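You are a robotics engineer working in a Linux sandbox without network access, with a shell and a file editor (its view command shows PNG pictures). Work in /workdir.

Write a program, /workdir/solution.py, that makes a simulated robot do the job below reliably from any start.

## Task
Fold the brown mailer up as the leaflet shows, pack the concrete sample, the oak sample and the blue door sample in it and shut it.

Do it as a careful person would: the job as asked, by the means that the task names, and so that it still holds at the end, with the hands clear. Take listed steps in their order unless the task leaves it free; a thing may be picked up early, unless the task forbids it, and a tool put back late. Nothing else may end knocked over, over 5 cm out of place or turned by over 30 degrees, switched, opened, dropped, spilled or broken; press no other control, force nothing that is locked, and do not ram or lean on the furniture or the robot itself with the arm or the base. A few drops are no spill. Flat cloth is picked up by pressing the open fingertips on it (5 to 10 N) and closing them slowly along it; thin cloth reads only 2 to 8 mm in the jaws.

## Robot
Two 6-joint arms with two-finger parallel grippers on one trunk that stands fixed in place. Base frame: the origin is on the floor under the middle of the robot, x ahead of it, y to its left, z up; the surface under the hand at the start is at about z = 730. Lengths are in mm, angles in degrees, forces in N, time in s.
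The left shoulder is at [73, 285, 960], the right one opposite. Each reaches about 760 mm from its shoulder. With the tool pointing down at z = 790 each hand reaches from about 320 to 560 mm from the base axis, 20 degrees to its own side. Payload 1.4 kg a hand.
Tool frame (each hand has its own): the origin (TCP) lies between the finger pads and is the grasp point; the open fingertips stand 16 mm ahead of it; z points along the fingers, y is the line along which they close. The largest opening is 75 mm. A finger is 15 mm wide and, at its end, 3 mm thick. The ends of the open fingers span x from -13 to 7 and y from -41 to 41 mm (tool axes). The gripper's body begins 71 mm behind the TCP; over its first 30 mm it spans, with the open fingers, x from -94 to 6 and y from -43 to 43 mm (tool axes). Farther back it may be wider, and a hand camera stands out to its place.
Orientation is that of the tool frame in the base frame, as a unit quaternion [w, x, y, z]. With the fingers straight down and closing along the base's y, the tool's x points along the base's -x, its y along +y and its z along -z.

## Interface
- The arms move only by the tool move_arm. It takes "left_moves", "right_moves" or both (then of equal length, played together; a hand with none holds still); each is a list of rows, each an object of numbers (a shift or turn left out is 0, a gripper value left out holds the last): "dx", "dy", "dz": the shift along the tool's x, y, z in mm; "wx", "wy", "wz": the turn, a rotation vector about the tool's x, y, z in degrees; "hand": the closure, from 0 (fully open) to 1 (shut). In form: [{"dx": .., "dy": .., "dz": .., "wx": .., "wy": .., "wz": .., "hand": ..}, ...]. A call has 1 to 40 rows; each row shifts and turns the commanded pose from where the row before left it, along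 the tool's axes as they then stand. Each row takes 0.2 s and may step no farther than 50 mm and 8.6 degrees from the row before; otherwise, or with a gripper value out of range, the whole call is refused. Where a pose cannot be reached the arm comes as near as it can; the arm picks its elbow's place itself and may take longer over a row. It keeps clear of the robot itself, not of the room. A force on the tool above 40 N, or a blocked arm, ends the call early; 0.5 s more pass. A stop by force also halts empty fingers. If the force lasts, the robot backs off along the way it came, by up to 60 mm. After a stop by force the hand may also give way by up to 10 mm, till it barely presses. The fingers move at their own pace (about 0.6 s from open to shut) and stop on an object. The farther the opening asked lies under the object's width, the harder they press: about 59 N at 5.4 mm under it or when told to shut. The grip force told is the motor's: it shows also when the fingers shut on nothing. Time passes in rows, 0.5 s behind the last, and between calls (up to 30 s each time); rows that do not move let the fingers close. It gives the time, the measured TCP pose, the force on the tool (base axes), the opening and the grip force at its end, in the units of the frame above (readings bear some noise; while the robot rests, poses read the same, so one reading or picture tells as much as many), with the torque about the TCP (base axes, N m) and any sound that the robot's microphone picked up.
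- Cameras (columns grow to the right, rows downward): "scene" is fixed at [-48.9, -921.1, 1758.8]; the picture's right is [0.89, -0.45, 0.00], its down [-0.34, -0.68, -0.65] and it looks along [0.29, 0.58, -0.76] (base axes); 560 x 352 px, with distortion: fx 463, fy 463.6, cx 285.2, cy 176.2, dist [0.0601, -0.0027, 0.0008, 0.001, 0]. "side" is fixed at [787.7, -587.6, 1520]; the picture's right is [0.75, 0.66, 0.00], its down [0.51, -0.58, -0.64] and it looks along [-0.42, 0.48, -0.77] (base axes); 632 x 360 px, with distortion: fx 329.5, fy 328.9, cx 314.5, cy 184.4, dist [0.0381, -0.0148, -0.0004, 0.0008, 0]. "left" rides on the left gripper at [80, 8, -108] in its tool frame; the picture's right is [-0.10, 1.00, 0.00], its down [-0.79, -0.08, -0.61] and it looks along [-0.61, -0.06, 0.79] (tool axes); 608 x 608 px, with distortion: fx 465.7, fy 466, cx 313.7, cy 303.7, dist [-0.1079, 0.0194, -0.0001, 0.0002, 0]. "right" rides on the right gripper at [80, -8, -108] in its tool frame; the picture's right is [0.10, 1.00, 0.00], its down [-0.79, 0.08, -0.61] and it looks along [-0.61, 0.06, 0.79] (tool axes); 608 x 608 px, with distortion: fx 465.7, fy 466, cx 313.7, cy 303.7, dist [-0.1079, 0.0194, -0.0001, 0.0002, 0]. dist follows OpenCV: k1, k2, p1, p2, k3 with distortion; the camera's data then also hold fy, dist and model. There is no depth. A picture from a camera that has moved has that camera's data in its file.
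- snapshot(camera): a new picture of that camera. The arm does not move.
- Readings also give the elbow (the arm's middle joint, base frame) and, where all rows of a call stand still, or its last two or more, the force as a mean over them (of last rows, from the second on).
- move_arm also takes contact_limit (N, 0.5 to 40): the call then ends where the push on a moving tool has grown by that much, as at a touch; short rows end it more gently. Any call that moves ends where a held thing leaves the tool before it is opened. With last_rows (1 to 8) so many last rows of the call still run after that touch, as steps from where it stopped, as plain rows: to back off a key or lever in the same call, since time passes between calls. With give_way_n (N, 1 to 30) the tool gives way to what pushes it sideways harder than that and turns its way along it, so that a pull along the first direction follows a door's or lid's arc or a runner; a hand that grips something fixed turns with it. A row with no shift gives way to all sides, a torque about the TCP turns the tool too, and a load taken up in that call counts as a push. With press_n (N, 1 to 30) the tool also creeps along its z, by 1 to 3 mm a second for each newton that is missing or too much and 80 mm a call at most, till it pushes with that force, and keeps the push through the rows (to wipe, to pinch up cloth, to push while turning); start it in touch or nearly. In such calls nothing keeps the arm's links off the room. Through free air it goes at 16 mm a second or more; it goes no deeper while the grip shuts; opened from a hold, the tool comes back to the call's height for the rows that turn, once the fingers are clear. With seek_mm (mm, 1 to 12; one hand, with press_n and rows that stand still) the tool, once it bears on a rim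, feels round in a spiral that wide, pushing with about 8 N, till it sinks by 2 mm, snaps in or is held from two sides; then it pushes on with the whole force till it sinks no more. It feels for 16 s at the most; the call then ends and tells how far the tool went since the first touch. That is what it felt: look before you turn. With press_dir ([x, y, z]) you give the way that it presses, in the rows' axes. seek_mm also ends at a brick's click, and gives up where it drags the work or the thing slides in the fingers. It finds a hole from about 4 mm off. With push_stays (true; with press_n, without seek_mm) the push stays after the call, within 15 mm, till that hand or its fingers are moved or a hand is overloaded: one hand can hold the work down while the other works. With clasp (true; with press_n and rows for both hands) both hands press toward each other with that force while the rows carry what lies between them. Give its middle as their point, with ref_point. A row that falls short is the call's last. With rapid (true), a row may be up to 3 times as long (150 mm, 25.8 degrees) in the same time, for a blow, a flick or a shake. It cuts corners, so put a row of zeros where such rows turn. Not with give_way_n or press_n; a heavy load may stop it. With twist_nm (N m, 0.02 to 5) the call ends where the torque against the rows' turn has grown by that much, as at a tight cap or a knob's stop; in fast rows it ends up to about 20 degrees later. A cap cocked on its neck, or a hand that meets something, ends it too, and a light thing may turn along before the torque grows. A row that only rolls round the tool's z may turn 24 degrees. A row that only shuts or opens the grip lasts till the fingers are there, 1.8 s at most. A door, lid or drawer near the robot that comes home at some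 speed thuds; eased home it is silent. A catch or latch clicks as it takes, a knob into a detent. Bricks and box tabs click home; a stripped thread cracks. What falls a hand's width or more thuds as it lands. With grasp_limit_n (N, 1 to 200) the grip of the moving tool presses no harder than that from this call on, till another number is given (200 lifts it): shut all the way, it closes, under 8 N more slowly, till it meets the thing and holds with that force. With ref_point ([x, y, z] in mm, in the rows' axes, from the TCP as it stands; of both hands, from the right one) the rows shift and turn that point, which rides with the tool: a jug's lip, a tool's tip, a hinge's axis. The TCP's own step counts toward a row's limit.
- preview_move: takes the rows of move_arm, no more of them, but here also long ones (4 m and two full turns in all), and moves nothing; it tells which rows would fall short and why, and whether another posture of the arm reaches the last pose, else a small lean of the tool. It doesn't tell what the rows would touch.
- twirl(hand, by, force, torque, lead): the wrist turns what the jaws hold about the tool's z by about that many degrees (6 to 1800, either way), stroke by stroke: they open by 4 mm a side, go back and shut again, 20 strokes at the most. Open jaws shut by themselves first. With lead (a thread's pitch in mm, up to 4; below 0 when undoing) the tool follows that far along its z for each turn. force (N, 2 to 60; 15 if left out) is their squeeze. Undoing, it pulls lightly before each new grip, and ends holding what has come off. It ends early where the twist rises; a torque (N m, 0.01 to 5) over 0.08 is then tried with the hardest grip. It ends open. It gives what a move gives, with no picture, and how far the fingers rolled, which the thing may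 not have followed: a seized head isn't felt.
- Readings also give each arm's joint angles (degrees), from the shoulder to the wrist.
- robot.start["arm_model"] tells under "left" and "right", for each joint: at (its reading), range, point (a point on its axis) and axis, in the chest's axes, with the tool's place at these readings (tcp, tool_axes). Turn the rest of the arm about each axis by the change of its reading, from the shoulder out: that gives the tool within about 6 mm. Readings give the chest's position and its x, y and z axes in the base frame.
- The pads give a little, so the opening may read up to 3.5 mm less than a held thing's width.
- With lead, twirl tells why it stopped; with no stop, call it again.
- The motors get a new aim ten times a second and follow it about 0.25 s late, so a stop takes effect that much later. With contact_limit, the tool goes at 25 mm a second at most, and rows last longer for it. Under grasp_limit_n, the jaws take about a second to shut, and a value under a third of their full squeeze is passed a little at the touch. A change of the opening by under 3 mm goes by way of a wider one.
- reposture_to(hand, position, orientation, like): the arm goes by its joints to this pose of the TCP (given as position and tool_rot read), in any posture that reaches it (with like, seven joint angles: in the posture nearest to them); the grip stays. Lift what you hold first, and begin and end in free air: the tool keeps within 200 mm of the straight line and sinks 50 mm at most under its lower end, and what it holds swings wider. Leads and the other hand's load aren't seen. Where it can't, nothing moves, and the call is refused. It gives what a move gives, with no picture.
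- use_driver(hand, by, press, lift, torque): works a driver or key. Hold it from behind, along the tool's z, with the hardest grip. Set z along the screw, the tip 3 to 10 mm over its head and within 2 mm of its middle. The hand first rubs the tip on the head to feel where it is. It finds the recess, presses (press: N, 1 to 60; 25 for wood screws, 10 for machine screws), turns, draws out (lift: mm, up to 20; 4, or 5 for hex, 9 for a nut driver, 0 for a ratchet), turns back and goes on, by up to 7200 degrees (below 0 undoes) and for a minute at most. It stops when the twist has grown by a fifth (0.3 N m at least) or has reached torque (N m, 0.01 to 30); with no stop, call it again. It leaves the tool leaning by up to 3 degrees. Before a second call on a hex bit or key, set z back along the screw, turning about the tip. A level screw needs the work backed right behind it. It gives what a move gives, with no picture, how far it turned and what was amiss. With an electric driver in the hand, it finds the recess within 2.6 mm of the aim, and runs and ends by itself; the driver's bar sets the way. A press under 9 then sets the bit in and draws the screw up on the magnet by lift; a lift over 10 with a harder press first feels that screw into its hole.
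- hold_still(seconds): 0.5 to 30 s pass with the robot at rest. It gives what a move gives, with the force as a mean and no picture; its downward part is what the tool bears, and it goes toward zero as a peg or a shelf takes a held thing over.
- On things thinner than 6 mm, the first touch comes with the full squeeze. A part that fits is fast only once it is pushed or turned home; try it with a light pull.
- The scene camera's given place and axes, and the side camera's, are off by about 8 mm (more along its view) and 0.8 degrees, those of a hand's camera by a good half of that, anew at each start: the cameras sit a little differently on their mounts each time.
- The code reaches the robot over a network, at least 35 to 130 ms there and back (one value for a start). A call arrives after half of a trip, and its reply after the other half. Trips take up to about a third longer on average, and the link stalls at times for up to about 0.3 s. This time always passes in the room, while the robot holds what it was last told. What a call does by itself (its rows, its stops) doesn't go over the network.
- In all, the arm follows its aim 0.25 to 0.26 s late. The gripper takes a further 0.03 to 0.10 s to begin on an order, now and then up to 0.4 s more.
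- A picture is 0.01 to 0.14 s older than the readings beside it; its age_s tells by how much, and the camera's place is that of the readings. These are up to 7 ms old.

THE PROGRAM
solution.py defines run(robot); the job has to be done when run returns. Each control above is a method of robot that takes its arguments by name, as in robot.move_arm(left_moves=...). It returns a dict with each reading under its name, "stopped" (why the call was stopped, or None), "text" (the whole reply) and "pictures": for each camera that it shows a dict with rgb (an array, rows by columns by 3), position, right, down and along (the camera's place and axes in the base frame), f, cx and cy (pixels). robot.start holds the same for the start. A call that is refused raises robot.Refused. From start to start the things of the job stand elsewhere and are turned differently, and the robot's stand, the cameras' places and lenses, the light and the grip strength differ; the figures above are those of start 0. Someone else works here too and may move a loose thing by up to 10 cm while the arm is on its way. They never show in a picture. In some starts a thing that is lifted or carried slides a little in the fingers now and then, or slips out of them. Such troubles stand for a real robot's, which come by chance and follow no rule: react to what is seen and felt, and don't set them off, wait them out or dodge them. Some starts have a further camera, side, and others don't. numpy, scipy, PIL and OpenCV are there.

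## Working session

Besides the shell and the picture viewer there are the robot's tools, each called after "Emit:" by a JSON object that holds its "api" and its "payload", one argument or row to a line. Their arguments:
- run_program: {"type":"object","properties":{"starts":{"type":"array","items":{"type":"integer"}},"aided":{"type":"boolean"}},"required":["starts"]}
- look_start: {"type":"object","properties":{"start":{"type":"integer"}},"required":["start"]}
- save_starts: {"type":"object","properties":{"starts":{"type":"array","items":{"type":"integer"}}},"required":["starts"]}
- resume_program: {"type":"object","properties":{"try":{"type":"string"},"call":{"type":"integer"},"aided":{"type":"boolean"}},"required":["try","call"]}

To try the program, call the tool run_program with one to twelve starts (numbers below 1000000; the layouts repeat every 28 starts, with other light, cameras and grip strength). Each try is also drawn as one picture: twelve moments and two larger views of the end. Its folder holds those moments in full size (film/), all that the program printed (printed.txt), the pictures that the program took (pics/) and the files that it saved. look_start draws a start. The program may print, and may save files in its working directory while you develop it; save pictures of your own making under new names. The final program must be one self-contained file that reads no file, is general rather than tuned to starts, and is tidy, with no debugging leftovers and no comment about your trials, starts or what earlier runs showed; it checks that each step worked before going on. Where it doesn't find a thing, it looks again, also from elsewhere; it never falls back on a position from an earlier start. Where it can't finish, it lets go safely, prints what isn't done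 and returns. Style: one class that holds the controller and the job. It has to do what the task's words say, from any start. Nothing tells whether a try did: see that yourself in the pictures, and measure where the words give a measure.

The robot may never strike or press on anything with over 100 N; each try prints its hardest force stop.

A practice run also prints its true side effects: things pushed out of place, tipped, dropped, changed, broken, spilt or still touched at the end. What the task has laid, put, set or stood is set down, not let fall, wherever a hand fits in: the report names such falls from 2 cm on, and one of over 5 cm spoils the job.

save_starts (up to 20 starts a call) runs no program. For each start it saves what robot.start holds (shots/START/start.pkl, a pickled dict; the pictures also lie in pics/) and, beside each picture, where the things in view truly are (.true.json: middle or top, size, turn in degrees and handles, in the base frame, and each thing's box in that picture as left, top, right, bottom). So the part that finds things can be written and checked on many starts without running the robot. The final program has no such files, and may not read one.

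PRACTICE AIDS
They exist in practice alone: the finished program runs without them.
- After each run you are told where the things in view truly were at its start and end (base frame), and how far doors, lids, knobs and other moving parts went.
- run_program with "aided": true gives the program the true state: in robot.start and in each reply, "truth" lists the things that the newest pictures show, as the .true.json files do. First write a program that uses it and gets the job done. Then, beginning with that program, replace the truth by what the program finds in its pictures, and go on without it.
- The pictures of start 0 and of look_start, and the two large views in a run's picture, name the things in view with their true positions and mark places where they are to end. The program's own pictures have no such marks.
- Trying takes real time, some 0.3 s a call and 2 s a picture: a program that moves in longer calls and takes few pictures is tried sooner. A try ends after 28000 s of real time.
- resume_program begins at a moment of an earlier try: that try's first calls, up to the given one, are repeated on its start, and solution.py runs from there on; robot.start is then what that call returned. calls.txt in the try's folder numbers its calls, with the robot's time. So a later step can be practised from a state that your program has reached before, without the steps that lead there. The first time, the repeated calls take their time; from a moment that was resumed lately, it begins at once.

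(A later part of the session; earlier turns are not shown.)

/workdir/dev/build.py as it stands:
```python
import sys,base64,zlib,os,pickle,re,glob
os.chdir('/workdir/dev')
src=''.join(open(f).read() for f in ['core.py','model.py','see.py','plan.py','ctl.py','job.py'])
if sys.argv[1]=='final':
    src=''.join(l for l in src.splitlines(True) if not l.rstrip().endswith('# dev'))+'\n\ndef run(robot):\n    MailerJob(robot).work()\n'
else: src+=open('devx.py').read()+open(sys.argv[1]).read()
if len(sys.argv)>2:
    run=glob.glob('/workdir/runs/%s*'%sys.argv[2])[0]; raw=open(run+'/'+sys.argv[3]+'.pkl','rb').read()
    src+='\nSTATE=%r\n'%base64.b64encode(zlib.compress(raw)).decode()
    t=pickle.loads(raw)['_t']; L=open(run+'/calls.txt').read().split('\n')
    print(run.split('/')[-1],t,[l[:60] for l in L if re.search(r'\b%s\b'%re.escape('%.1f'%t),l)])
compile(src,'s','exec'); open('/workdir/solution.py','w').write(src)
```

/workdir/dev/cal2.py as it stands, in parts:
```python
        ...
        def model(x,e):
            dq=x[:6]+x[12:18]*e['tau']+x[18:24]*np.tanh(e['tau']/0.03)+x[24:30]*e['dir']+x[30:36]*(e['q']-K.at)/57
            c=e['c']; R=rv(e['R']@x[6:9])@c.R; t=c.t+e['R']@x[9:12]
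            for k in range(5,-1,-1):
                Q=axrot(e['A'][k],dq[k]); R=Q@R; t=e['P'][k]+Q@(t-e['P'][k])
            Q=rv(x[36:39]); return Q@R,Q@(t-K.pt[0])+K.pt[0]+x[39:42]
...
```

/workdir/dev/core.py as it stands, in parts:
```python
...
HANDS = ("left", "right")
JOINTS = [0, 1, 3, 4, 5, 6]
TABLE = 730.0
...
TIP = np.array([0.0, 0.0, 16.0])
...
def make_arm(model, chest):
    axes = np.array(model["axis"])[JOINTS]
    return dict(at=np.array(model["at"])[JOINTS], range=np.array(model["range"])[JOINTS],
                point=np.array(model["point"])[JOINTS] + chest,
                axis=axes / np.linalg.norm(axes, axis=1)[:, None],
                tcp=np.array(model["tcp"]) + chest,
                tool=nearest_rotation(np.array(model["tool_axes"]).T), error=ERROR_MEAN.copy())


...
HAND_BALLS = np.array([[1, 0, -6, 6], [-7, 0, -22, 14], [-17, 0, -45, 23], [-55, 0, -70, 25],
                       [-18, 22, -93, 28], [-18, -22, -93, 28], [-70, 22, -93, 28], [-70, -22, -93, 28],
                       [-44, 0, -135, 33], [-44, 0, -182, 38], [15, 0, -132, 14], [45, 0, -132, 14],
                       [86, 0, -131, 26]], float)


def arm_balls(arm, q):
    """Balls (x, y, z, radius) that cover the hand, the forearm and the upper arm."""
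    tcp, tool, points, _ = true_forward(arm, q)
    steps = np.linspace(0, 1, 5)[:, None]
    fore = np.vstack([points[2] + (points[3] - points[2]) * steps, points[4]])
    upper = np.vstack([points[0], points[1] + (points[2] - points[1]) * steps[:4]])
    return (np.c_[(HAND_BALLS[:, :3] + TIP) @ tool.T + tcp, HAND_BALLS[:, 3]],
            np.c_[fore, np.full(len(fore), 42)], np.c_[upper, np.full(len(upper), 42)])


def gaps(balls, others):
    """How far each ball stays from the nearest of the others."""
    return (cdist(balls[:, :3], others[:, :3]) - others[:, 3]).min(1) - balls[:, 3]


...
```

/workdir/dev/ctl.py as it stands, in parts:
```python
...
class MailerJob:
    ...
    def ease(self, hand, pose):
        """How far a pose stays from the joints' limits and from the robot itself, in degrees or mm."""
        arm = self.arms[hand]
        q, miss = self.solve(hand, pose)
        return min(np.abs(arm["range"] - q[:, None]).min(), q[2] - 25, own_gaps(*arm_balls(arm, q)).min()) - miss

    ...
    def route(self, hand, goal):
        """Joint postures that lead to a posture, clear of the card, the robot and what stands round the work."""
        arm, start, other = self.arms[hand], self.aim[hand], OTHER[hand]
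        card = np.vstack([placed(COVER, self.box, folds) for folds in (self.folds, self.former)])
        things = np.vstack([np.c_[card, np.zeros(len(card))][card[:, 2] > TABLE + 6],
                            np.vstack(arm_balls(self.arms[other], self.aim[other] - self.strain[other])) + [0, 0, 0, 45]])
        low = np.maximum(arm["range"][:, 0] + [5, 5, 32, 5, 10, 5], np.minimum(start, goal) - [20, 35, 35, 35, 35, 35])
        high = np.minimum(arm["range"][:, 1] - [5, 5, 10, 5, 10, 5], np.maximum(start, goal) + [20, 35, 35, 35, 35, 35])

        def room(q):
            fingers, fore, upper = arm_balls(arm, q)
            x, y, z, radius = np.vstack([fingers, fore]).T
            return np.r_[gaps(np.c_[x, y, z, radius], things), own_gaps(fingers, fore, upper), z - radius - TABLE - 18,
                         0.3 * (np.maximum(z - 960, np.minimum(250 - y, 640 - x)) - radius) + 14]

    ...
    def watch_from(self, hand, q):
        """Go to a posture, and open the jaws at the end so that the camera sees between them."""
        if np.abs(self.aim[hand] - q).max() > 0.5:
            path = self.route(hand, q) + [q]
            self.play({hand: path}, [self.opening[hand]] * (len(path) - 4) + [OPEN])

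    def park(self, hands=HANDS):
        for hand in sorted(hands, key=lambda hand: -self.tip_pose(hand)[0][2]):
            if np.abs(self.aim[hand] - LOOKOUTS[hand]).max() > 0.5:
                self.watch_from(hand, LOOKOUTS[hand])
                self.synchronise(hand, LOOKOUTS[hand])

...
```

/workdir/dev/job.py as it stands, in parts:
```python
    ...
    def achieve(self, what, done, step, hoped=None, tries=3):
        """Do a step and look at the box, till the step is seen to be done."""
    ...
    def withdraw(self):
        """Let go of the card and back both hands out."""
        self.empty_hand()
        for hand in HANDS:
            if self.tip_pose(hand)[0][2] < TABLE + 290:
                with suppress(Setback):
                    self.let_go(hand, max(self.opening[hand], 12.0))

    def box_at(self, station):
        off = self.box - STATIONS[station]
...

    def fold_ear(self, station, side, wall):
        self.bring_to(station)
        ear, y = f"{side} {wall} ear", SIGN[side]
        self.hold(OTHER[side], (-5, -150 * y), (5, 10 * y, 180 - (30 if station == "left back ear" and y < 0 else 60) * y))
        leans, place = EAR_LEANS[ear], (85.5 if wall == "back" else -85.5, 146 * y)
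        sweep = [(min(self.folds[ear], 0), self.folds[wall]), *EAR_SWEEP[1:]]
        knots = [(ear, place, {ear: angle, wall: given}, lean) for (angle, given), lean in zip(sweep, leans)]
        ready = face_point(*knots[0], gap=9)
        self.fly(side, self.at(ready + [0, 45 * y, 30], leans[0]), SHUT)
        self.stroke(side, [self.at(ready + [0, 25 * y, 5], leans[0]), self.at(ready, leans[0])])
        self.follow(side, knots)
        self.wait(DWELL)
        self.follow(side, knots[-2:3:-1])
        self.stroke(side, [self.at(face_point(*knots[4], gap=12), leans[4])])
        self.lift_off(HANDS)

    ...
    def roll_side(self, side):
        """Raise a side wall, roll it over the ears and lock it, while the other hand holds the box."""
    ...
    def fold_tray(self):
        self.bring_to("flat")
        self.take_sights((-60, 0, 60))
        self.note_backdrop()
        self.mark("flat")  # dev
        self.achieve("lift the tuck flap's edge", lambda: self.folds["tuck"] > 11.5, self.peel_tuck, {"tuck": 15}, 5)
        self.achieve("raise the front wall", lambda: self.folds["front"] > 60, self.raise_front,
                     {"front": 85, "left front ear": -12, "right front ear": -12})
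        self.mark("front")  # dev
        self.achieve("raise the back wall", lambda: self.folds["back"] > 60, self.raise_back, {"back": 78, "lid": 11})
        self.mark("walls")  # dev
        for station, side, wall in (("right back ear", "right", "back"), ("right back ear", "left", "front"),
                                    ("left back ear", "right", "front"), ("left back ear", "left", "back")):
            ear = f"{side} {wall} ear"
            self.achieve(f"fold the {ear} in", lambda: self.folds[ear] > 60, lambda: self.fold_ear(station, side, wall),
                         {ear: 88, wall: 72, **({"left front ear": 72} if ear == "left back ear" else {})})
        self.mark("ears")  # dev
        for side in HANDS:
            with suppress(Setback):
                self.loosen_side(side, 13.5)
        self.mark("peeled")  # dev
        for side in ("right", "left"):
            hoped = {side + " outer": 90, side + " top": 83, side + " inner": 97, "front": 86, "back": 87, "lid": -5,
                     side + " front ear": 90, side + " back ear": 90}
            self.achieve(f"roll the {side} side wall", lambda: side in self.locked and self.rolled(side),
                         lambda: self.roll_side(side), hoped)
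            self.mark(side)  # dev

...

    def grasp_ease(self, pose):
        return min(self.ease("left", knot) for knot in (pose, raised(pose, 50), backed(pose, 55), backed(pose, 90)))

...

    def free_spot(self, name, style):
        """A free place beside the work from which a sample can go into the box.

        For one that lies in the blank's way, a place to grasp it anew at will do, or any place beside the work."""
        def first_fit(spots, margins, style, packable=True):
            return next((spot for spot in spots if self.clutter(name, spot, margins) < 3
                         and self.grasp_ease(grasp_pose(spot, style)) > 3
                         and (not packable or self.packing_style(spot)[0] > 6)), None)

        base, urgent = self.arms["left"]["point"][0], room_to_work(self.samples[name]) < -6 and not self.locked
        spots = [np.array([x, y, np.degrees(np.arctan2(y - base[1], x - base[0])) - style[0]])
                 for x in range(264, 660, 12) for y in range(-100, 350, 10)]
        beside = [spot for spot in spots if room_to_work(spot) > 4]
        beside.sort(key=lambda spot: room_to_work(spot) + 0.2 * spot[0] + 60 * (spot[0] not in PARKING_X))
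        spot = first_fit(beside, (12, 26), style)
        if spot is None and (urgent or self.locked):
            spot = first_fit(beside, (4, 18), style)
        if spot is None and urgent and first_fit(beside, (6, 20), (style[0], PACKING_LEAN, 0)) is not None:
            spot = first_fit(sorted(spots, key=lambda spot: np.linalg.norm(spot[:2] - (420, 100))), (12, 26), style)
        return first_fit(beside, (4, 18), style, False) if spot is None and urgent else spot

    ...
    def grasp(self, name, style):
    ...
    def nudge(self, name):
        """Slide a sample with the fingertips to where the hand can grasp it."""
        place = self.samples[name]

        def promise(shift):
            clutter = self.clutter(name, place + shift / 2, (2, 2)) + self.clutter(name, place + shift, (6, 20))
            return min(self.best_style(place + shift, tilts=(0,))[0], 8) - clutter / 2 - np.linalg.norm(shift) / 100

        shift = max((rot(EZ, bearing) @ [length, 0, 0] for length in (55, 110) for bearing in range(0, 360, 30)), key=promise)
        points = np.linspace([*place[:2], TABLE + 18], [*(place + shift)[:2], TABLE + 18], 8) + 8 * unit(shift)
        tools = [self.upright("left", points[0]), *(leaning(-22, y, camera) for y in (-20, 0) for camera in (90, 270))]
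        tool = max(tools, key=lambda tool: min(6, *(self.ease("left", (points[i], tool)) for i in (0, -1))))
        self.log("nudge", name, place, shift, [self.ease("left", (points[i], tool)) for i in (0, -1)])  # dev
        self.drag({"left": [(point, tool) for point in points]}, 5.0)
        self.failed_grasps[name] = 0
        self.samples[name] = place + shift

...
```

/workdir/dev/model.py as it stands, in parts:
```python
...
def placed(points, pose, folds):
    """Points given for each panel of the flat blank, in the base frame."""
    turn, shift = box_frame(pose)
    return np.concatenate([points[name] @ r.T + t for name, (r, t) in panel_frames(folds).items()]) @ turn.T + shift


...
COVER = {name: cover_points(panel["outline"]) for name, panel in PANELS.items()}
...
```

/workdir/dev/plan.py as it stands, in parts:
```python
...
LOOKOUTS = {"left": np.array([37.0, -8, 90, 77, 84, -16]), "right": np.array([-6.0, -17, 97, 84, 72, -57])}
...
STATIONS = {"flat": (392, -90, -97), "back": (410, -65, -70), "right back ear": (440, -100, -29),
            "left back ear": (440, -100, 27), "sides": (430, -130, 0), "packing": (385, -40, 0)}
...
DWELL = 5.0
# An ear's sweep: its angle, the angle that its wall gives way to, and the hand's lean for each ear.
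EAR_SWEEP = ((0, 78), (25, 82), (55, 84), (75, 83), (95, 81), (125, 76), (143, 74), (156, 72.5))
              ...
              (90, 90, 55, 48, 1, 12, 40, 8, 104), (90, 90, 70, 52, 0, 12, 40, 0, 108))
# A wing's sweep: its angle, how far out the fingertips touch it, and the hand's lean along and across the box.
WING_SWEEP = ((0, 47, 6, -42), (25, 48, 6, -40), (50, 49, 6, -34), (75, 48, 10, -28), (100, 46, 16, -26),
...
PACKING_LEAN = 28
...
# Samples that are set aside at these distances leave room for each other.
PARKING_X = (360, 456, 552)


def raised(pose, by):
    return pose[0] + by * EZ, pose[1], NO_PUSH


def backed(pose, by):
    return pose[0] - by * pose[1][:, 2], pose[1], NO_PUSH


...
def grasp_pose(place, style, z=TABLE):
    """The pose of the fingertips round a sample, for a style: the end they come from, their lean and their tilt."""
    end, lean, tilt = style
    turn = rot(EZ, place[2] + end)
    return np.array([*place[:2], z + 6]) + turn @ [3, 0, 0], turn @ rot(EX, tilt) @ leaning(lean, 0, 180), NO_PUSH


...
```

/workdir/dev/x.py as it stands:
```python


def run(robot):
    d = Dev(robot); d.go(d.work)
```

```bash
cd /workdir/dev && cat > ed.py <<'E'
def sub(f,a,b,n=1):
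    s=open(f).read(); assert s.count(a)>=1,(f,a); open(f,'w').write(s.replace(a,b) if n==0 else s.replace(a,b,n))
def cut(f,a,b,new=''):
    s=open(f).read(); i=s.index(a); j=s.index(b,i); open(f,'w').write(s[:i]+new+s[j:])
E
python - <<'E'
from ed import *
# elbow range
sub('core.py','''    axes = np.array(model["axis"])[JOINTS]
    return dict(at=np.array(model["at"])[JOINTS], range=np.array(model["range"])[JOINTS],
''','''    """The arm's model. Its elbow is kept from stretching fully."""
    axes, ranges = np.array(model["axis"])[JOINTS], np.array(model["range"], float)[JOINTS]
    ranges[2, 0] += 14
    return dict(at=np.array(model["at"])[JOINTS], range=ranges,
''')
sub('ctl.py','[5, 5, 32, 5, 10, 5]','[5, 5, 18, 5, 10, 5]')
sub('core.py','''                       [86, 0, -131, 26]], float)
''','''                       [86, 0, -131, 26], *([x, y, -90, 12] for x in (-86, -2) for y in (-42, 42))], float)


def hand_balls(tip, tool):
    return np.c_[HAND_BALLS[:, :3] @ tool.T + tip, HAND_BALLS[:, 3]]
''')
sub('core.py','''    return (np.c_[(HAND_BALLS[:, :3] + TIP) @ tool.T + tcp, HAND_BALLS[:, 3]],
            np.c_[fore, np.full(len(fore), 42)], np.c_[upper, np.full(len(upper), 42)])''','''    return hand_balls(tcp + tool @ TIP, tool), balls(fore, 42), balls(upper, 42)''')
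sub('core.py','''def hand_balls(tip, tool):
    return np.c_[HAND_BALLS[:, :3] @ tool.T + tip, HAND_BALLS[:, 3]]
''','''def balls(points, radius):
    return np.c_[points, np.broadcast_to(radius, len(points))]


def hand_balls(tip, tool):
    return balls(HAND_BALLS[:, :3] @ tool.T + tip, HAND_BALLS[:, 3])
''')
sub('core.py','''def gaps(balls, others):
    """How far each ball stays from the nearest of the others."""
    return (cdist(balls[:, :3], others[:, :3]) - others[:, 3]).min(1) - balls[:, 3]''','''def gaps(these, others):
    """How far each ball stays from the nearest of the others."""
    return (cdist(these[:, :3], others[:, :3]) - others[:, 3]).min(1) - these[:, 3]''')
sub('ctl.py','np.c_[card, np.zeros(len(card))][card[:, 2] > TABLE + 6]','balls(card[card[:, 2] > TABLE + 6], 0)')
# park retry
sub('ctl.py','''                self.watch_from(hand, LOOKOUTS[hand])
                self.synchronise''','''                with suppress(Setback):
                    self.watch_from(hand, LOOKOUTS[hand])
                self.watch_from(hand, LOOKOUTS[hand])
                self.synchronise''')
# ears
sub('plan.py','''# An ear's sweep''','''# The ears in turn: the station, the ear's side and wall, and the lean of the hand that holds the blank.
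EARS = (("right back ear", "right", "back", (18, -15, 240)), ("right back ear", "left", "front", (5, 10, 120)),
        ("left back ear", "right", "front", (5, -10, 210)), ("left back ear", "left", "back", (5, 10, 120)))
# An ear's sweep''')
sub('job.py','def fold_ear(self, station, side, wall):','def fold_ear(self, station, side, wall, holding):')
sub('job.py','(5, 10 * y, 180 - (30 if station == "left back ear" and y < 0 else 60) * y))','holding)')
sub('job.py','''        for station, side, wall in (("right back ear", "right", "back"), ("right back ear", "left", "front"),
                                    ("left back ear", "right", "front"), ("left back ear", "left", "back")):
''','''        for station, side, wall, holding in EARS:
''')
sub('job.py','''lambda: self.folds[ear] > 60, lambda: self.fold_ear(station, side, wall),
''','''lambda: self.folds[ear] > 60,
                         lambda: self.fold_ear(station, side, wall, holding),
''')
# tray clearance
sub('plan.py','''# A wing's sweep''','''# The angles of the finished tray's creases, and where its card stands while it is packed.
TRAY = {"front": 86, "back": 87, "lid": -5}
SIDE_WALL = {side: {f"{side} {part}": angle for part, angle in (("outer", 90), ("top", 83), ("inner", 97),
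                                                                ("front ear", 90), ("back ear", 90))} for side in HANDS}
OPEN_BOX = balls(placed(COVER, STATIONS["packing"], {**TRAY, **SIDE_WALL["left"], **SIDE_WALL["right"]}), 0)
# A wing's sweep''')
cut('job.py','''            hoped = {side + " outer": 90''','''            self.achieve(f"roll''')
sub('job.py','lambda: self.roll_side(side), hoped)','lambda: self.roll_side(side), {**TRAY, **SIDE_WALL[side]})')
cut('job.py','    def grasp_ease','    def free_spot','''    def grasp_ease(self, pose, packing=False):
        """The least ease on the way to a grasp. For packing, the hand must also stay clear of the open box."""
        way = pose, raised(pose, 50), backed(pose, 55), backed(pose, 90)
        room = [gaps(hand_balls(*knot[:2]), OPEN_BOX).min() for knot in way if packing or self.locked]
        return min(*room, *(self.ease("left", knot) for knot in way))

    def best_style(self, place, tilts=(0, -9, 9)):
        """The way to grasp a sample that leaves the arm the most ease, and that ease."""
        best = (-np.inf, None)
        for tilt, lean, end in product(tilts, (PACKING_LEAN, 14, 0, 42), (0, 180)):
            best = max(best, (self.grasp_ease(grasp_pose(place, (end, lean, tilt))), (end, lean, tilt)))
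            if best[0] > 8:
                break
        return best

    def packing_style(self, place):
        styles = (0, PACKING_LEAN, 0), (180, PACKING_LEAN, 0)
        return max((self.grasp_ease(grasp_pose(place, style), packing=True), style) for style in styles)

''')
sub('job.py','for y in range(-100, 350, 10)]','for y in range(-100, 240, 10)]')
sub('job.py','''            return min(self.best_style(place + shift, tilts=(0,))[0], 8) - clutter / 2 - np.linalg.norm(shift) / 100''','''            away = np.linalg.norm((place + shift)[:2] - HANDY)
            return min(self.best_style(place + shift, tilts=(0,))[0], 8) - clutter / 2 - away / 15''')
sub('job.py','for point in points]}, 5.0)','for point in points]}, 9.0)')
sub('job.py','np.linalg.norm(spot[:2] - (420, 100))','np.linalg.norm(spot[:2] - HANDY)')
sub('plan.py','''PARKING_X = (360, 456, 552)
''','''PARKING_X = (360, 456, 552)
# Here the left hand can grasp a sample however it is turned.
HANDY = (410, 140)
''')
E
(python dry.py 0 1 2 3 4 5 6 7 8 9 10 11 12 13 > /tmp/d1.txt 2>&1 &  python dry.py 14 15 16 17 18 19 21 22 23 24 25 26 27 > /tmp/d2.txt 2>&1; wait); cat /tmp/d1.txt /tmp/d2.txt | sed 's/np.float64//g' | cut -c1-330
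```

```text
start 0
aside oak [533. 192. 209.] 56 (180, 28, 0) [ 360.  210. -197.] aside blue [241. -21.  25.] 9 (180, 28, 0) [ 456.  210. -193.] aside concrete [238.  81.  32.] 6 (180, 28, -9) [ 552.  190. -193.] s20/20 s28/47 s21/21 The mailer is folded, packed and shut.
788 s sim 15 s cpu
start 1
aside oak [421.  29. 191.] 56 (180, 28, 0) [ 552.  190. -193.] aside concrete [301. 103. 207.] 12 (180, 14, 0) [ 396.  130. -207.] aside concrete [ 396.  130. -207.] 41 (180, 28, 0) [ 648.  170. -192.] s12/12 s29/50 s23/23 The mailer is folded, packed and shut.
781 s sim 21 s cpu
start 2
aside blue [453. 146.  33.] 54 (0, 28, 0) [360. 230. -13.] aside concrete [338. 134.  20.] 38 (0, 14, 0) [552. 190. -13.] s9/9 s27/27 The mailer is folded, packed and shut.
744 s sim 12 s cpu
start 3
aside blue [530. 110.  33.] 43 (0, 28, 0) [360. 210. -17.] aside oak [617. 293. -86.] 13 (180, 14, -9) [ 552.  190. -193.] s8/8 s28/47 s21/21 The mailer is folded, packed and shut.
766 s sim 14 s cpu
start 4
aside oak [273. 120. 268.] 31 (0, 28, 0) [552. 190. -13.] aside concrete [397. 180. 245.] 19 (180, 28, 0) [ 360.  210. -197.]     nudge blue [256. 253.  26.] [ 27.5 -47.6   0. ] [(32.22140453352053), (40.65043828127851)]
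aside blue [284. 205.  26.] 20 (0, 0, 0) [456. 210. -13.] s24/38 s16/16 The mailer is folded, packed and shut.
774 s sim 18 s cpu
start 5
aside blue [443. 108. -26.] 54 (0, 28, 0) [456. 210. -13.]     nudge oak [193. 134. -78.] [55.  95.3  0. ] [(14.87473510497904), (34.63325849277366)]
s9/9 s29/42 s15/15    move the mailer nudge concrete [279. 171.  62.] [55.  0.  0.] [(24.650704043052936), (55.13304079545432)]
The mailer is folded, packed and shut.
778 s sim 18 s cpu
start 6
aside oak [492. 190. -23.] 59 (0, 28, 0) [552. 190. -13.] aside concrete [386. 170.  -8.] 28 (0, 28, 0) [360. 210. -17.] s11/11 s18/18 The mailer is folded, packed and shut.
740 s sim 11 s cpu
start 7
aside oak [634.  52. 106.] 21 (180, 42, 9) [ 516.  200. -192.] s14/14 s29/50 s23/23 The mailer is folded, packed and shut.
755 s sim 17 s cpu
start 8
aside blue [443.  97. 187.] 63 (180, 28, 0) [ 360.  210. -197.] aside concrete [351.   5. 167.] 46 (180, 14, 0) [ 456.  220. -191.] s18/18 s28/32 s6/6 The mailer is folded, packed and shut.
761 s sim 12 s cpu
start 9
aside oak [325.  15.  74.] 49 (180, 28, 0) [ 552.  190. -193.] aside concrete [411. 184. -23.] 40 (0, 28, 0) [360. 210. -17.] aside blue [622.  63. -73.] 32 (0, 42, 9) [456. 210. -13.] s26/26* s29/29 The mailer is folded, packed and shut.
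753 s sim 18 s cpu
start 10
aside blue [432. 133. -59.] 56 (0, 28, 0) [360. 210. -17.] aside concrete [250. 109. -79.] 22 (0, 28, 0) [456. 210. -13.] s9/9 s26/68 s29/43 s16/16 The mailer is folded, packed and shut.
782 s sim 16 s cpu
start 11
aside oak [566. 195. 216.] 47 (180, 28, 0) [ 552.  190. -193.]     nudge blue [710. 123. -49.] [-55.   0.   0.] [(33.18616873331194), (57.86199284542933)]
aside blue [655. 123. -49.] 26 (0, 42, 0) [648. 170. -12.] s17/17 s29/35 s8/8 The mailer is folded, packed and shut.
780 s sim 35 s cpu
start 12
aside concrete [533.  77. 169.] 55 (180, 28, 0) [ 360.  210. -197.] aside blue [282. 113. 150.] 21 (180, 0, 0) [ 456.  210. -193.] aside oak [390. 101. 234.] 9 (0, 28, 0) [552. 190. -13.] s13/13 s27/62 s28/36 s10/10 The mailer is folded, packed and shut.
798 s sim 13 s cpu
start 13
aside oak [341. 138. 195.] 38 (180, 14, 0) [ 360.  210. -197.] aside concrete [605. 153.  24.] 25 (0, 28, 0) [552. 190. -13.] s12/12 s28/56 s30/30 The mailer is folded, packed and shut.
766 s sim 12 s cpu
start 14
aside concrete [257. 238.  65.] 21 (0, 14, 0) [360. 210. -17.] aside oak [258.  79. 228.] 16 (0, 28, 0) [576. 180. -13.] s31/32 The mailer is folded, packed and shut.
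736 s sim 12 s cpu
start 15
s16/16 s30/30 The mailer is folded, packed and shut.
722 s sim 11 s cpu
start 16
aside blue [319. -27. -85.] 58 (0, 28, 0) [456. 220. -11.] aside concrete [399. 152. -26.] 40 (0, 28, 0) [360. 210. -17.] aside oak [641.  55.  -4.] 29 (0, 42, 0) [552. 190. -13.] s17/17 s23/23 The mailer is folded, packed and shut.
754 s sim 13 s cpu
start 17
aside concrete [383.  34. -21.] 34 (0, 28, 0) [360. 210. -17.] aside oak [540. 173.  59.] 27 (0, 28, 0) [456. 210. -13.] aside blue [514.  70. 257.] 21 (0, 28, 0) [552. 190. -13.] s17/17 The mailer is folded, packed and shut.
742 s sim 12 s cpu
start 18
aside concrete [437. 198.  69.] 20 (0, 28, 0) [456. 210. -13.] aside blue [614.  69. 153.] 10 (180, 28, 0) [ 552.  190. -193.] s14/14 s29/35 s8/8 The mailer is folded, packed and shut.
766 s sim 13 s cpu
start 19
aside blue [634. 187. 208.] 41 (180, 42, 0) [ 576.  180. -193.] s12/12 s29/38 s11/11 The mailer is folded, packed and shut.
750 s sim 13 s cpu
start 21
aside blue [478. 176.  21.] 64 (0, 28, 0) [456. 210. -13.] aside oak [621. 198.  58.] 24 (0, 28, -9) [552. 190. -13.] s15/15 s26/26 The mailer is folded, packed and shut.
746 s sim 12 s cpu
start 22
aside blue [487. 205. 124.] 60 (180, 28, 0) [ 360.  210. -197.] aside concrete [260.  51. -36.] 16 (0, 0, -9) [456. 210. -13.] aside oak [255. 200. -47.] 9 (0, 0, 0) None s11/11 s23/23 aside oak [255. 200. -47.] 9 (0, 0, 0) [456. 210. -13.] The mailer is folded, packed and shut.
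751 s sim 17 s cpu
start 23
aside blue [396.  81. -78.] 58 (0, 28, 0) [360. 210. -17.] aside concrete [251. 102.  61.] 21 (180, 28, 0) [ 456.  210. -193.] aside oak [550. 175.  67.] 16 (0, 28, 0) [552. 190. -13.] s13/13 s17/17 The mailer is folded, packed and shut.
758 s sim 11 s cpu
start 24
aside concrete [359. 166. 175.] 51 (180, 14, 0) [ 456.  210. -193.] aside oak [511. 124.  48.] 34 (0, 28, 0) [552. 190. -13.] aside blue [333. 278.   0.] 27 (0, 14, 0) [360. 210. -17.] s10/10 s31/31 The mailer is folded, packed and shut.
754 s sim 11 s cpu
start 25
aside blue [454.  40.  11.] 56 (0, 28, 0) [456. 210. -13.] aside oak [318.  38. -32.] 30 (0, 14, 0) [552. 190. -13.] s3/21 s19/19 s17/17 The mailer is folded, packed and shut.
760 s sim 12 s cpu
start 26
aside concrete [390. 152. 177.] 30 (180, 28, 0) [ 360.  210. -197.] s15/15 s26/26 The mailer is folded, packed and shut.
732 s sim 11 s cpu
start 27
aside concrete [277. 188. 164.] 8 (180, 0, 0) None     nudge blue [617. 131. 242.] [-47.6  27.5   0. ] [(43.54558382551131), (65.36245280457074)]
aside blue [569. 158. 242.] 10 (180, 28, 0) [ 552.  190. -193.] aside concrete [277. 188. 164.] 8 (180, 0, 0) None s10/10 s29/38 s11/11 aside concrete [277. 188. 164.] 8 (180, 0, 0) [ 360.  210. -197.] The mailer is folded, packed and shut.
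779 s sim 39 s cpu
```

```bash
cd /workdir/dev && python build.py x.py
```

```text
(no output)
```

Emit:
{"api": "run_program", "payload": {
  "starts": [41,42,43,44,45,46,47,49,51,53,56,78],
  "aided": true
}}

```text
start 41: the program ran to its end; ended at 1101 s after 604 calls; force stops 0; side effects: none; picture: runs/069_start41/film.png
truly, at the start (base frame, mm): brown mailer middle [429.0, -192.0, 731.0], turned -70.0 degrees; concrete sample middle [605.0, 153.0, 738.0], turned -66.0 degrees; brown mailer inside top [433.0, -190.0, 733.0], turned -70.0 degrees; oak sample middle [341.0, 138.0, 738.0], turned 105.0 degrees; blue door sample middle [496.0, 288.0, 738.0], turned 1.0 degrees; soap pump middle [390.0, 475.0, 778.0], turned -90.0 degrees; soap pump flange middle [320.0, 475.0, 760.0], turned -90.0 degrees; swivel spout middle [509.0, 437.0, 842.0], turned 50.0 degrees; brown mailer left front ear middle [295.0, -104.0, 731.0], turned to -0.0 degrees (shut 90.0, open 0.0); brown mailer left outer wall middle [382.0, -60.0, 731.0], turned to 0.0 degrees (shut 90.0, open 0.0); brown mailer left wall top middle [368.0, -22.0, 731.0], turned to 0.0 degrees (shut 90.0, open 0.0); spout bush middle [300.0, 375.0, 747.0], turned -90.0 degrees; brown mailer front wall middle [337.0, -225.0, 731.0], turned to 0.0 degrees (shut 90.0, open 0.0); brown mailer left inner wall middle [355.0, 15.0, 731.0], turned to 0.0 degrees (shut 90.0, open 0.0); spout trim ring middle [370.0, 375.0, 736.0], turned -90.0 degrees; brown mailer left back ear middle [477.0, -39.0, 731.0], turned to 0.0 degrees (shut 90.0, open 0.0)
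truly, at the end (base frame, mm): brown mailer middle [391.0, -46.0, 731.0], turned -91.0 degrees; concrete sample middle [388.0, -107.0, 741.0], turned -87.0 degrees; brown mailer inside top [395.0, -46.0, 733.0], turned -91.0 degrees; oak sample middle [391.0, 14.0, 741.0], turned 84.0 degrees; blue door sample middle [386.0, -47.0, 741.0], turned 88.0 degrees; brown mailer left wall top middle [393.0, 54.0, 805.0], turned to 83.3 degrees (shut 90.0, open 0.0); brown mailer left front ear middle [357.0, 55.0, 768.0], turned to 89.5 degrees (shut 90.0, open 0.0); brown mailer left lid wing middle [394.0, 46.0, 775.0], turned to 90.0 degrees (shut 90.0, open 0.0); brown mailer right wall top middle [389.0, -146.0, 805.0], turned to 84.3 degrees (shut 90.0, open 0.0); brown mailer left outer wall middle [393.0, 58.0, 768.0], turned to 89.7 degrees (shut 90.0, open 0.0); brown mailer left inner wall middle [393.0, 51.0, 769.0], turned to 96.1 degrees (shut 90.0, open 0.0); brown mailer lid middle [391.0, -46.0, 802.0], turned to 91.2 degrees (shut 90.0, open 0.0); brown mailer left back ear middle [426.0, 54.0, 766.0], turned to 89.6 degrees (shut 90.0, open 0.0); brown mailer right front ear middle [353.0, -145.0, 768.0], turned to 89.5 degrees (shut 90.0, open 0.0); brown mailer front wall middle [327.0, -45.0, 768.0], turned to 86.5 degrees (shut 90.0, open 0.0); brown mailer tuck flap middle [332.0, -45.0, 767.0], turned to 88.4 degrees (shut 90.0, open 0.0)
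truly, parts that move: brown mailer left front ear turns from 90 (shut) to 0 (open) degrees: -0 at the start, -27.9 to 150.7 on the way, 89.5 at the end; brown mailer left outer wall turns from 90 (shut) to 0 (open) degrees: 0 at the start, -0.2 to 90.3 on the way, 89.7 at the end; brown mailer left wall top turns from 90 (shut) to 0 (open) degrees: 0 at the start, -0.9 to 99.1 on the way, 83.3 at the end; brown mailer front wall turns from 90 (shut) to 0 (open) degrees: 0 at the start, 0 to 146.9 on the way, 86.5 at the end; brown mailer left inner wall turns from 90 (shut) to 0 (open) degrees: 0 at the start, 0 to 111.9 on the way, 96.1 at the end; brown mailer left back ear turns from 90 (shut) to 0 (open) degrees: 0 at the start, -3.8 to 153.3 on the way, 89.6 at the end; brown mailer right front ear turns from 90 (shut) to 0 (open) degrees: -0 at the start, -27.9 to 152.3 on the way, 89.5 at the end; brown mailer right outer wall turns from 90 (shut) to 0 (open) degrees: -0 at the start, -0.1 to 90.3 on the way, 89.6 at the end
The mailer is folded, packed and shut.
t1101 {'front': 86, 'Rfe': 90, 'Ro': 90, 'Lfe': 90, 'Rt': 84, 'Li': 96, 'Lt': 83, 'Lo': 90, 'Ri': 95, 'Lbe': 90, 'Lw': 90, 'back': 91, 'lid': 91, 'tuck': 88, 'Rbe': 90, 'Rw': 91}

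start 42: the program ran to its end; ended at 1080 s after 594 calls; force stops 0; side effects: none; picture: runs/069_start42/film.png
truly, at the start (base frame, mm): brown mailer middle [370.0, -131.0, 731.0], turned -122.0 degrees; concrete sample middle [257.0, 238.0, 738.0], turned -25.0 degrees; brown mailer inside top [373.0, -133.0, 733.0], turned -122.0 degrees; oak sample middle [258.0, 79.0, 738.0], turned 138.0 degrees; blue door sample middle [491.0, 213.0, 738.0], turned 165.0 degrees; brown mailer front wall middle [287.0, -78.0, 731.0], turned to 0.0 degrees (shut 90.0, open 0.0); brown mailer right front ear middle [220.0, -187.0, 731.0], turned to -0.0 degrees (shut 90.0, open 0.0); brown mailer left front ear middle [356.0, 29.0, 731.0], turned to -0.0 degrees (shut 90.0, open 0.0); brown mailer right outer wall middle [295.0, -249.0, 731.0], turned to 0.0 degrees (shut 90.0, open 0.0); brown mailer left outer wall middle [445.0, -12.0, 731.0], turned to 0.0 degrees (shut 90.0, open 0.0); brown mailer right wall top middle [274.0, -283.0, 731.0], turned to 0.0 degrees (shut 90.0, open 0.0); brown mailer back wall middle [453.0, -183.0, 731.0], turned to -0.0 degrees (shut 90.0, open 0.0); brown mailer left wall top middle [466.0, 21.0, 731.0], turned to 0.0 degrees (shut 90.0, open 0.0); brown mailer left inner wall middle [487.0, 55.0, 731.0], turned to 0.0 degrees (shut 90.0, open 0.0); brown mailer right inner wall middle [253.0, -316.0, 731.0], turned to 0.0 degrees (shut 90.0, open 0.0); brown mailer right back ear middle [383.0, -290.0, 731.0], turned to 0.0 degrees (shut 90.0, open 0.0)
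truly, at the end (base frame, mm): brown mailer middle [383.0, -42.0, 731.0], turned -90.0 degrees; concrete sample middle [375.0, -104.0, 741.0], turned -88.0 degrees; brown mailer inside top [387.0, -42.0, 733.0], turned -90.0 degrees; oak sample middle [382.0, 20.0, 741.0], turned -94.0 degrees; blue door sample middle [372.0, -43.0, 741.0], turned -91.0 degrees; brown mailer left wall top middle [383.0, 58.0, 805.0], turned to 82.3 degrees (shut 90.0, open 0.0); brown mailer left front ear middle [347.0, 57.0, 768.0], turned to 89.5 degrees (shut 90.0, open 0.0); brown mailer left lid wing middle [384.0, 50.0, 775.0], turned to 89.2 degrees (shut 90.0, open 0.0); brown mailer right wall top middle [384.0, -143.0, 805.0], turned to 83.7 degrees (shut 90.0, open 0.0); brown mailer left outer wall middle [382.0, 61.0, 768.0], turned to 89.7 degrees (shut 90.0, open 0.0); brown mailer left inner wall middle [383.0, 54.0, 769.0], turned to 97.1 degrees (shut 90.0, open 0.0); brown mailer lid middle [384.0, -42.0, 802.0], turned to 91.2 degrees (shut 90.0, open 0.0); brown mailer left back ear middle [416.0, 58.0, 766.0], turned to 89.6 degrees (shut 90.0, open 0.0); brown mailer right front ear middle [348.0, -143.0, 768.0], turned to 89.5 degrees (shut 90.0, open 0.0); brown mailer front wall middle [320.0, -43.0, 768.0], turned to 86.5 degrees (shut 90.0, open 0.0); brown mailer tuck flap middle [324.0, -43.0, 767.0], turned to 88.4 degrees (shut 90.0, open 0.0)
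truly, parts that move: brown mailer front wall turns from 90 (shut) to 0 (open) degrees: 0 at the start, 0 to 145.5 on the way, 86.5 at the end; brown mailer right front ear turns from 90 (shut) to 0 (open) degrees: -0 at the start, -24.5 to 150.1 on the way, 89.5 at the end; brown mailer left front ear turns from 90 (shut) to 0 (open) degrees: -0 at the start, -24.5 to 150 on the way, 89.5 at the end; brown mailer right outer wall turns from 90 (shut) to 0 (open) degrees: 0 at the start, -0.1 to 90.3 on the way, 89.6 at the end; brown mailer left outer wall turns from 90 (shut) to 0 (open) degrees: 0 at the start, -0.1 to 90.3 on the way, 89.7 at the end; brown mailer right wall top turns from 90 (shut) to 0 (open) degrees: 0 at the start, -0.1 to 99.1 on the way, 83.7 at the end; brown mailer back wall turns from 90 (shut) to 0 (open) degrees: -0 at the start, -0 to 91.1 on the way, 91 at the end; brown mailer left wall top turns from 90 (shut) to 0 (open) degrees: 0 at the start, -0.9 to 98.1 on the way, 82.3 at the end
The mailer is folded, packed and shut.
t1080 {'front': 86, 'Rfe': 90, 'Lfe': 90, 'Ro': 90, 'Lo': 90, 'Rt': 84, 'back': 91, 'Lt': 82, 'Ri': 96, 'Rbe': 90, 'Lbe': 90, 'Rw': 91, 'Li': 97, 'Lw': 89, 'lid': 91, 'tuck': 88}

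start 43: the program ran to its end; ended at 1126 s after 626 calls; force stops 1, the hardest at 40 N; side effects: none; picture: runs/069_start43/film.png
truly, at the start (base frame, mm): brown mailer middle [473.0, -152.0, 731.0], turned -127.0 degrees; concrete sample middle [298.0, 233.0, 738.0], turned 150.0 degrees; brown mailer inside top [476.0, -155.0, 733.0], turned -127.0 degrees; oak sample middle [405.0, 235.0, 738.0], turned 137.0 degrees; blue door sample middle [513.0, 235.0, 738.0], turned -104.0 degrees; brown mailer front wall middle [395.0, -93.0, 731.0], turned to 0.0 degrees (shut 90.0, open 0.0); brown mailer right front ear middle [319.0, -196.0, 731.0], turned to -0.0 degrees (shut 90.0, open 0.0); brown mailer right outer wall middle [388.0, -264.0, 731.0], turned to -0.0 degrees (shut 90.0, open 0.0); brown mailer right wall top middle [364.0, -296.0, 731.0], turned to 0.0 degrees (shut 90.0, open 0.0); brown mailer left front ear middle [472.0, 8.0, 731.0], turned to -0.0 degrees (shut 90.0, open 0.0); brown mailer right inner wall middle [341.0, -327.0, 731.0], turned to 0.0 degrees (shut 90.0, open 0.0); brown mailer back wall middle [551.0, -211.0, 731.0], turned to -0.0 degrees (shut 90.0, open 0.0); brown mailer right back ear middle [473.0, -312.0, 731.0], turned to 0.0 degrees (shut 90.0, open 0.0); brown mailer left outer wall middle [557.0, -40.0, 731.0], turned to 0.0 degrees (shut 90.0, open 0.0); spout bush middle [300.0, 425.0, 747.0], turned -90.0 degrees; spout trim ring middle [370.0, 425.0, 736.0], turned -90.0 degrees
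truly, at the end (base frame, mm): brown mailer middle [392.0, -49.0, 731.0], turned -90.0 degrees; concrete sample middle [389.0, -112.0, 741.0], turned 91.0 degrees; brown mailer inside top [396.0, -49.0, 733.0], turned -90.0 degrees; oak sample middle [387.0, 10.0, 741.0], turned 86.0 degrees; blue door sample middle [388.0, -52.0, 741.0], turned -91.0 degrees; brown mailer left wall top middle [392.0, 51.0, 805.0], turned to 83.7 degrees (shut 90.0, open 0.0); brown mailer right wall top middle [392.0, -150.0, 805.0], turned to 79.5 degrees (shut 90.0, open 0.0); brown mailer left front ear middle [356.0, 51.0, 768.0], turned to 89.5 degrees (shut 90.0, open 0.0); brown mailer left lid wing middle [393.0, 42.0, 775.0], turned to 92.0 degrees (shut 90.0, open 0.0); brown mailer right front ear middle [356.0, -150.0, 768.0], turned to 89.5 degrees (shut 90.0, open 0.0); brown mailer left outer wall middle [392.0, 54.0, 768.0], turned to 89.7 degrees (shut 90.0, open 0.0); brown mailer left inner wall middle [392.0, 47.0, 769.0], turned to 95.7 degrees (shut 90.0, open 0.0); brown mailer lid middle [392.0, -49.0, 802.0], turned to 91.2 degrees (shut 90.0, open 0.0); brown mailer right outer wall middle [392.0, -153.0, 768.0], turned to 89.7 degrees (shut 90.0, open 0.0); brown mailer right lid wing middle [393.0, -141.0, 775.0], turned to 90.5 degrees (shut 90.0, open 0.0); brown mailer right inner wall middle [392.0, -146.0, 770.0], turned to 99.9 degrees (shut 90.0, open 0.0)
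truly, parts that move: brown mailer front wall turns from 90 (shut) to 0 (open) degrees: 0 at the start, 0 to 147.5 on the way, 86.5 at the end; brown mailer right front ear turns from 90 (shut) to 0 (open) degrees: -0 at the start, -29.1 to 152.3 on the way, 89.5 at the end; brown mailer right outer wall turns from 90 (shut) to 0 (open) degrees: -0 at the start, -0.1 to 90.3 on the way, 89.7 at the end; brown mailer right wall top turns from 90 (shut) to 0 (open) degrees: 0 at the start, -0.2 to 80.5 on the way, 79.5 at the end; brown mailer left front ear turns from 90 (shut) to 0 (open) degrees: -0 at the start, -29.1 to 153 on the way, 89.5 at the end; brown mailer right inner wall turns from 90 (shut) to 0 (open) degrees: 0 at the start, -0.1 to 114.7 on the way, 99.9 at the end; brown mailer back wall turns from 90 (shut) to 0 (open) degrees: -0 at the start, -0.1 to 91.1 on the way, 91 at the end; brown mailer right back ear turns from 90 (shut) to 0 (open) degrees: 0 at the start, -1.3 to 153 on the way, 89.6 at the end
While I tried to roll the left side wall: stopped in row 6 (left hand): the force on the tool passed its limit at 40 N (the readings are from after the stop); the commanded pose is now the measured one
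The mailer is folded, packed and shut.
t1126 {'front': 86, 'Rfe': 90, 'Ro': 90, 'Rt': 80, 'Lfe': 90, 'Ri': 100, 'back': 91, 'Rbe': 90, 'Lo': 90, 'Lt': 84, 'Lbe': 90, 'Rw': 90, 'Li': 96, 'lid': 91, 'tuck': 88, 'Lw': 92}

start 44: the program ran to its end; ended at 1018 s after 544 calls; force stops 0; side effects: none; picture: runs/069_start44/film.png
truly, at the start (base frame, mm): brown mailer middle [417.0, -233.0, 731.0], turned -141.0 degrees; concrete sample middle [399.0, 152.0, 738.0], turned -116.0 degrees; brown mailer inside top [419.0, -236.0, 733.0], turned -141.0 degrees; oak sample middle [641.0, 55.0, 738.0], turned -94.0 degrees; blue door sample middle [319.0, -27.0, 738.0], turned -175.0 degrees; brown mailer right front ear middle [257.0, -237.0, 731.0], turned to -0.0 degrees (shut 90.0, open 0.0); brown mailer right outer wall middle [307.0, -320.0, 731.0], turned to 0.0 degrees (shut 90.0, open 0.0); brown mailer front wall middle [355.0, -157.0, 731.0], turned to 0.0 degrees (shut 90.0, open 0.0); brown mailer right wall top middle [276.0, -345.0, 731.0], turned to 0.0 degrees (shut 90.0, open 0.0); brown mailer right inner wall middle [246.0, -370.0, 731.0], turned to 0.0 degrees (shut 90.0, open 0.0); brown mailer right back ear middle [377.0, -388.0, 731.0], turned to 0.0 degrees (shut 90.0, open 0.0); brown mailer back wall middle [478.0, -309.0, 731.0], turned to -0.0 degrees (shut 90.0, open 0.0); brown mailer left front ear middle [456.0, -78.0, 731.0], turned to -0.0 degrees (shut 90.0, open 0.0); brown mailer left outer wall middle [526.0, -145.0, 731.0], turned to 0.0 degrees (shut 90.0, open 0.0); soap nozzle middle [411.0, 311.0, 742.0], turned 80.0 degrees; spout bush middle [250.0, 325.0, 747.0], turned -90.0 degrees
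truly, at the end (base frame, mm): brown mailer middle [437.0, -132.0, 731.0], turned -91.0 degrees; concrete sample middle [357.0, 211.0, 738.0], turned -108.0 degrees; brown mailer inside top [441.0, -132.0, 733.0], turned -91.0 degrees; oak sample middle [554.0, 192.0, 738.0], turned -103.0 degrees; blue door sample middle [456.0, 222.0, 738.0], turned -101.0 degrees; brown mailer right inner wall middle [434.0, -299.0, 789.0], turned to 20.0 degrees (shut 90.0, open 0.0); brown mailer right lid wing middle [532.0, -252.0, 860.0], turned to -0.4 degrees (shut 90.0, open 0.0); brown mailer right front ear middle [399.0, -232.0, 769.0], turned to 89.2 degrees (shut 90.0, open 0.0); brown mailer tuck flap middle [554.0, -133.0, 950.0], turned to 13.7 degrees (shut 90.0, open 0.0); brown mailer right wall top middle [434.0, -307.0, 750.0], turned to 71.6 degrees (shut 90.0, open 0.0); brown mailer front wall middle [372.0, -131.0, 768.0], turned to 85.5 degrees (shut 90.0, open 0.0); brown mailer left front ear middle [401.0, -28.0, 769.0], turned to 83.9 degrees (shut 90.0, open 0.0); brown mailer right back ear middle [478.0, -233.0, 772.0], turned to 89.4 degrees (shut 90.0, open 0.0); brown mailer right outer wall middle [435.0, -271.0, 739.0], turned to 12.2 degrees (shut 90.0, open 0.0); brown mailer left lid wing middle [535.0, -14.0, 860.0], turned to 0.2 degrees (shut 90.0, open 0.0); spout bush middle [250.0, 325.0, 747.0], turned -90.0 degrees
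truly, parts that move: brown mailer right front ear turns from 90 (shut) to 0 (open) degrees: -0 at the start, -23.5 to 152.6 on the way, 89.2 at the end; brown mailer right outer wall turns from 90 (shut) to 0 (open) degrees: 0 at the start, -0.1 to 90.3 on the way, 12.2 at the end; brown mailer front wall turns from 90 (shut) to 0 (open) degrees: 0 at the start, -0.1 to 145.1 on the way, 85.5 at the end; brown mailer right wall top turns from 90 (shut) to 0 (open) degrees: 0 at the start, -0.1 to 139.2 on the way, 71.6 at the end; brown mailer right inner wall turns from 90 (shut) to 0 (open) degrees: 0 at the start, -15.2 to 112.1 on the way, 20 at the end; brown mailer right back ear turns from 90 (shut) to 0 (open) degrees: 0 at the start, -1.3 to 152.8 on the way, 89.4 at the end; brown mailer back wall turns from 90 (shut) to 0 (open) degrees: -0 at the start, -0 to 92.2 on the way, 76 at the end; brown mailer left front ear turns from 90 (shut) to 0 (open) degrees: -0 at the start, -23.5 to 150.4 on the way, 83.9 at the end
Stopped: I could not roll the right side wall. Not done: folding the mailer, packing the samples, shutting the mailer.
t1017 {'Lfe': 84, 'front': 86, 'Ro': 12, 'Rt': 72, 'Ri': 20, 'Rfe': 89, 'Rbe': 89, 'back': 76, 'Lt': 1, 'Li': 14, 'Lbe': 89, 'lid': -3, 'tuck': 14}

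start 45: the program ran to its end; ended at 1099 s after 601 calls; force stops 0; side effects: none; picture: runs/069_start45/film.png
truly, at the start (base frame, mm): brown mailer middle [497.0, -192.0, 731.0], turned 170.0 degrees; concrete sample middle [383.0, 34.0, 738.0], turned -111.0 degrees; brown mailer inside top [496.0, -196.0, 733.0], turned 170.0 degrees; oak sample middle [540.0, 173.0, 738.0], turned -31.0 degrees; blue door sample middle [514.0, 70.0, 738.0], turned 167.0 degrees; spout bush middle [300.0, 325.0, 747.0], turned -90.0 degrees; soap nozzle middle [461.0, 311.0, 742.0], turned 80.0 degrees; spout trim ring middle [370.0, 325.0, 736.0], turned -90.0 degrees; brown mailer right inner wall middle [281.0, -154.0, 731.0], turned to 0.0 degrees (shut 90.0, open 0.0); brown mailer right wall top middle [320.0, -161.0, 731.0], turned to 0.0 degrees (shut 90.0, open 0.0); brown mailer right outer wall middle [359.0, -168.0, 731.0], turned to 0.0 degrees (shut 90.0, open 0.0); swivel spout middle [509.0, 387.0, 842.0], turned 50.0 degrees; brown mailer right back ear middle [355.0, -265.0, 731.0], turned to 0.0 degrees (shut 90.0, open 0.0); brown mailer right front ear middle [388.0, -75.0, 731.0], turned to -0.0 degrees (shut 90.0, open 0.0); soap pump flange middle [320.0, 425.0, 760.0], turned -90.0 degrees; brown mailer right lid wing middle [346.0, -363.0, 731.0], turned to 0.0 degrees (shut 90.0, open 0.0)
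truly, at the end (base frame, mm): brown mailer middle [387.0, -42.0, 731.0], turned -91.0 degrees; concrete sample middle [385.0, -102.0, 741.0], turned -86.0 degrees; brown mailer inside top [391.0, -42.0, 733.0], turned -91.0 degrees; oak sample middle [386.0, 18.0, 741.0], turned -95.0 degrees; blue door sample middle [383.0, -43.0, 741.0], turned -90.0 degrees; brown mailer left wall top middle [388.0, 58.0, 805.0], turned to 81.7 degrees (shut 90.0, open 0.0); brown mailer left front ear middle [352.0, 59.0, 768.0], turned to 89.5 degrees (shut 90.0, open 0.0); brown mailer left lid wing middle [389.0, 50.0, 775.0], turned to 89.2 degrees (shut 90.0, open 0.0); brown mailer right wall top middle [386.0, -142.0, 805.0], turned to 85.6 degrees (shut 90.0, open 0.0); brown mailer left outer wall middle [388.0, 62.0, 768.0], turned to 89.7 degrees (shut 90.0, open 0.0); brown mailer left inner wall middle [388.0, 54.0, 770.0], turned to 97.7 degrees (shut 90.0, open 0.0); brown mailer lid middle [387.0, -42.0, 802.0], turned to 91.2 degrees (shut 90.0, open 0.0); brown mailer left back ear middle [421.0, 58.0, 766.0], turned to 89.6 degrees (shut 90.0, open 0.0); brown mailer right front ear middle [350.0, -142.0, 768.0], turned to 89.5 degrees (shut 90.0, open 0.0); brown mailer front wall middle [323.0, -41.0, 768.0], turned to 86.8 degrees (shut 90.0, open 0.0); brown mailer tuck flap middle [328.0, -41.0, 767.0], turned to 88.4 degrees (shut 90.0, open 0.0)
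truly, parts that move: brown mailer right inner wall turns from 90 (shut) to 0 (open) degrees: 0 at the start, -0.1 to 107.9 on the way, 93.9 at the end; brown mailer right wall top turns from 90 (shut) to 0 (open) degrees: 0 at the start, -0.1 to 99 on the way, 85.6 at the end; brown mailer right outer wall turns from 90 (shut) to 0 (open) degrees: 0 at the start, -0.1 to 90.3 on the way, 89.6 at the end; brown mailer right back ear turns from 90 (shut) to 0 (open) degrees: 0 at the start, -1.3 to 154.4 on the way, 89.6 at the end; brown mailer right front ear turns from 90 (shut) to 0 (open) degrees: -0 at the start, -27.3 to 151.6 on the way, 89.5 at the end; brown mailer right lid wing turns from 90 (shut) to 0 (open) degrees: 0 at the start, 0 to 172 on the way, 90.5 at the end; brown mailer front wall turns from 90 (shut) to 0 (open) degrees: 0 at the start, 0 to 146.5 on the way, 86.8 at the end; brown mailer lid turns from 90 (shut) to 0 (open) degrees: -0 at the start, -20.9 to 91.2 on the way, 91.2 at the end
The mailer is folded, packed and shut.
t1099 {'Rfe': 90, 'front': 87, 'Rw': 90, 'Rbe': 90, 'Rt': 86, 'Ri': 94, 'Ro': 90, 'lid': 91, 'back': 91, 'tuck': 88, 'Lfe': 90, 'Lo': 90, 'Lt': 82, 'Lbe': 90, 'Li': 98, 'Lw': 89}

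start 46: the program ran to its end; ended at 1155 s after 611 calls; force stops 0; side effects: none; picture: runs/069_start46/film.png
truly, at the start (base frame, mm): brown mailer middle [408.0, -212.0, 731.0], turned -116.0 degrees; concrete sample middle [437.0, 198.0, 738.0], turned -21.0 degrees; brown mailer inside top [412.0, -213.0, 733.0], turned -116.0 degrees; oak sample middle [306.0, 191.0, 738.0], turned -17.0 degrees; blue door sample middle [614.0, 69.0, 738.0], turned 63.0 degrees; spout bush middle [300.0, 425.0, 747.0], turned -90.0 degrees; soap pump flange middle [320.0, 525.0, 760.0], turned -90.0 degrees; soap pump middle [390.0, 525.0, 778.0], turned -90.0 degrees; swivel spout middle [509.0, 487.0, 842.0], turned 50.0 degrees; brown mailer front wall middle [321.0, -168.0, 731.0], turned to 0.0 degrees (shut 90.0, open 0.0); spout trim ring middle [370.0, 425.0, 736.0], turned -90.0 degrees; brown mailer right front ear middle [265.0, -283.0, 731.0], turned to -0.0 degrees (shut 90.0, open 0.0); brown mailer left front ear middle [378.0, -54.0, 731.0], turned to -0.0 degrees (shut 90.0, open 0.0); soap nozzle middle [461.0, 411.0, 742.0], turned 80.0 degrees; brown mailer right outer wall middle [347.0, -337.0, 731.0], turned to 0.0 degrees (shut 90.0, open 0.0); brown mailer left outer wall middle [470.0, -86.0, 731.0], turned to 0.0 degrees (shut 90.0, open 0.0)
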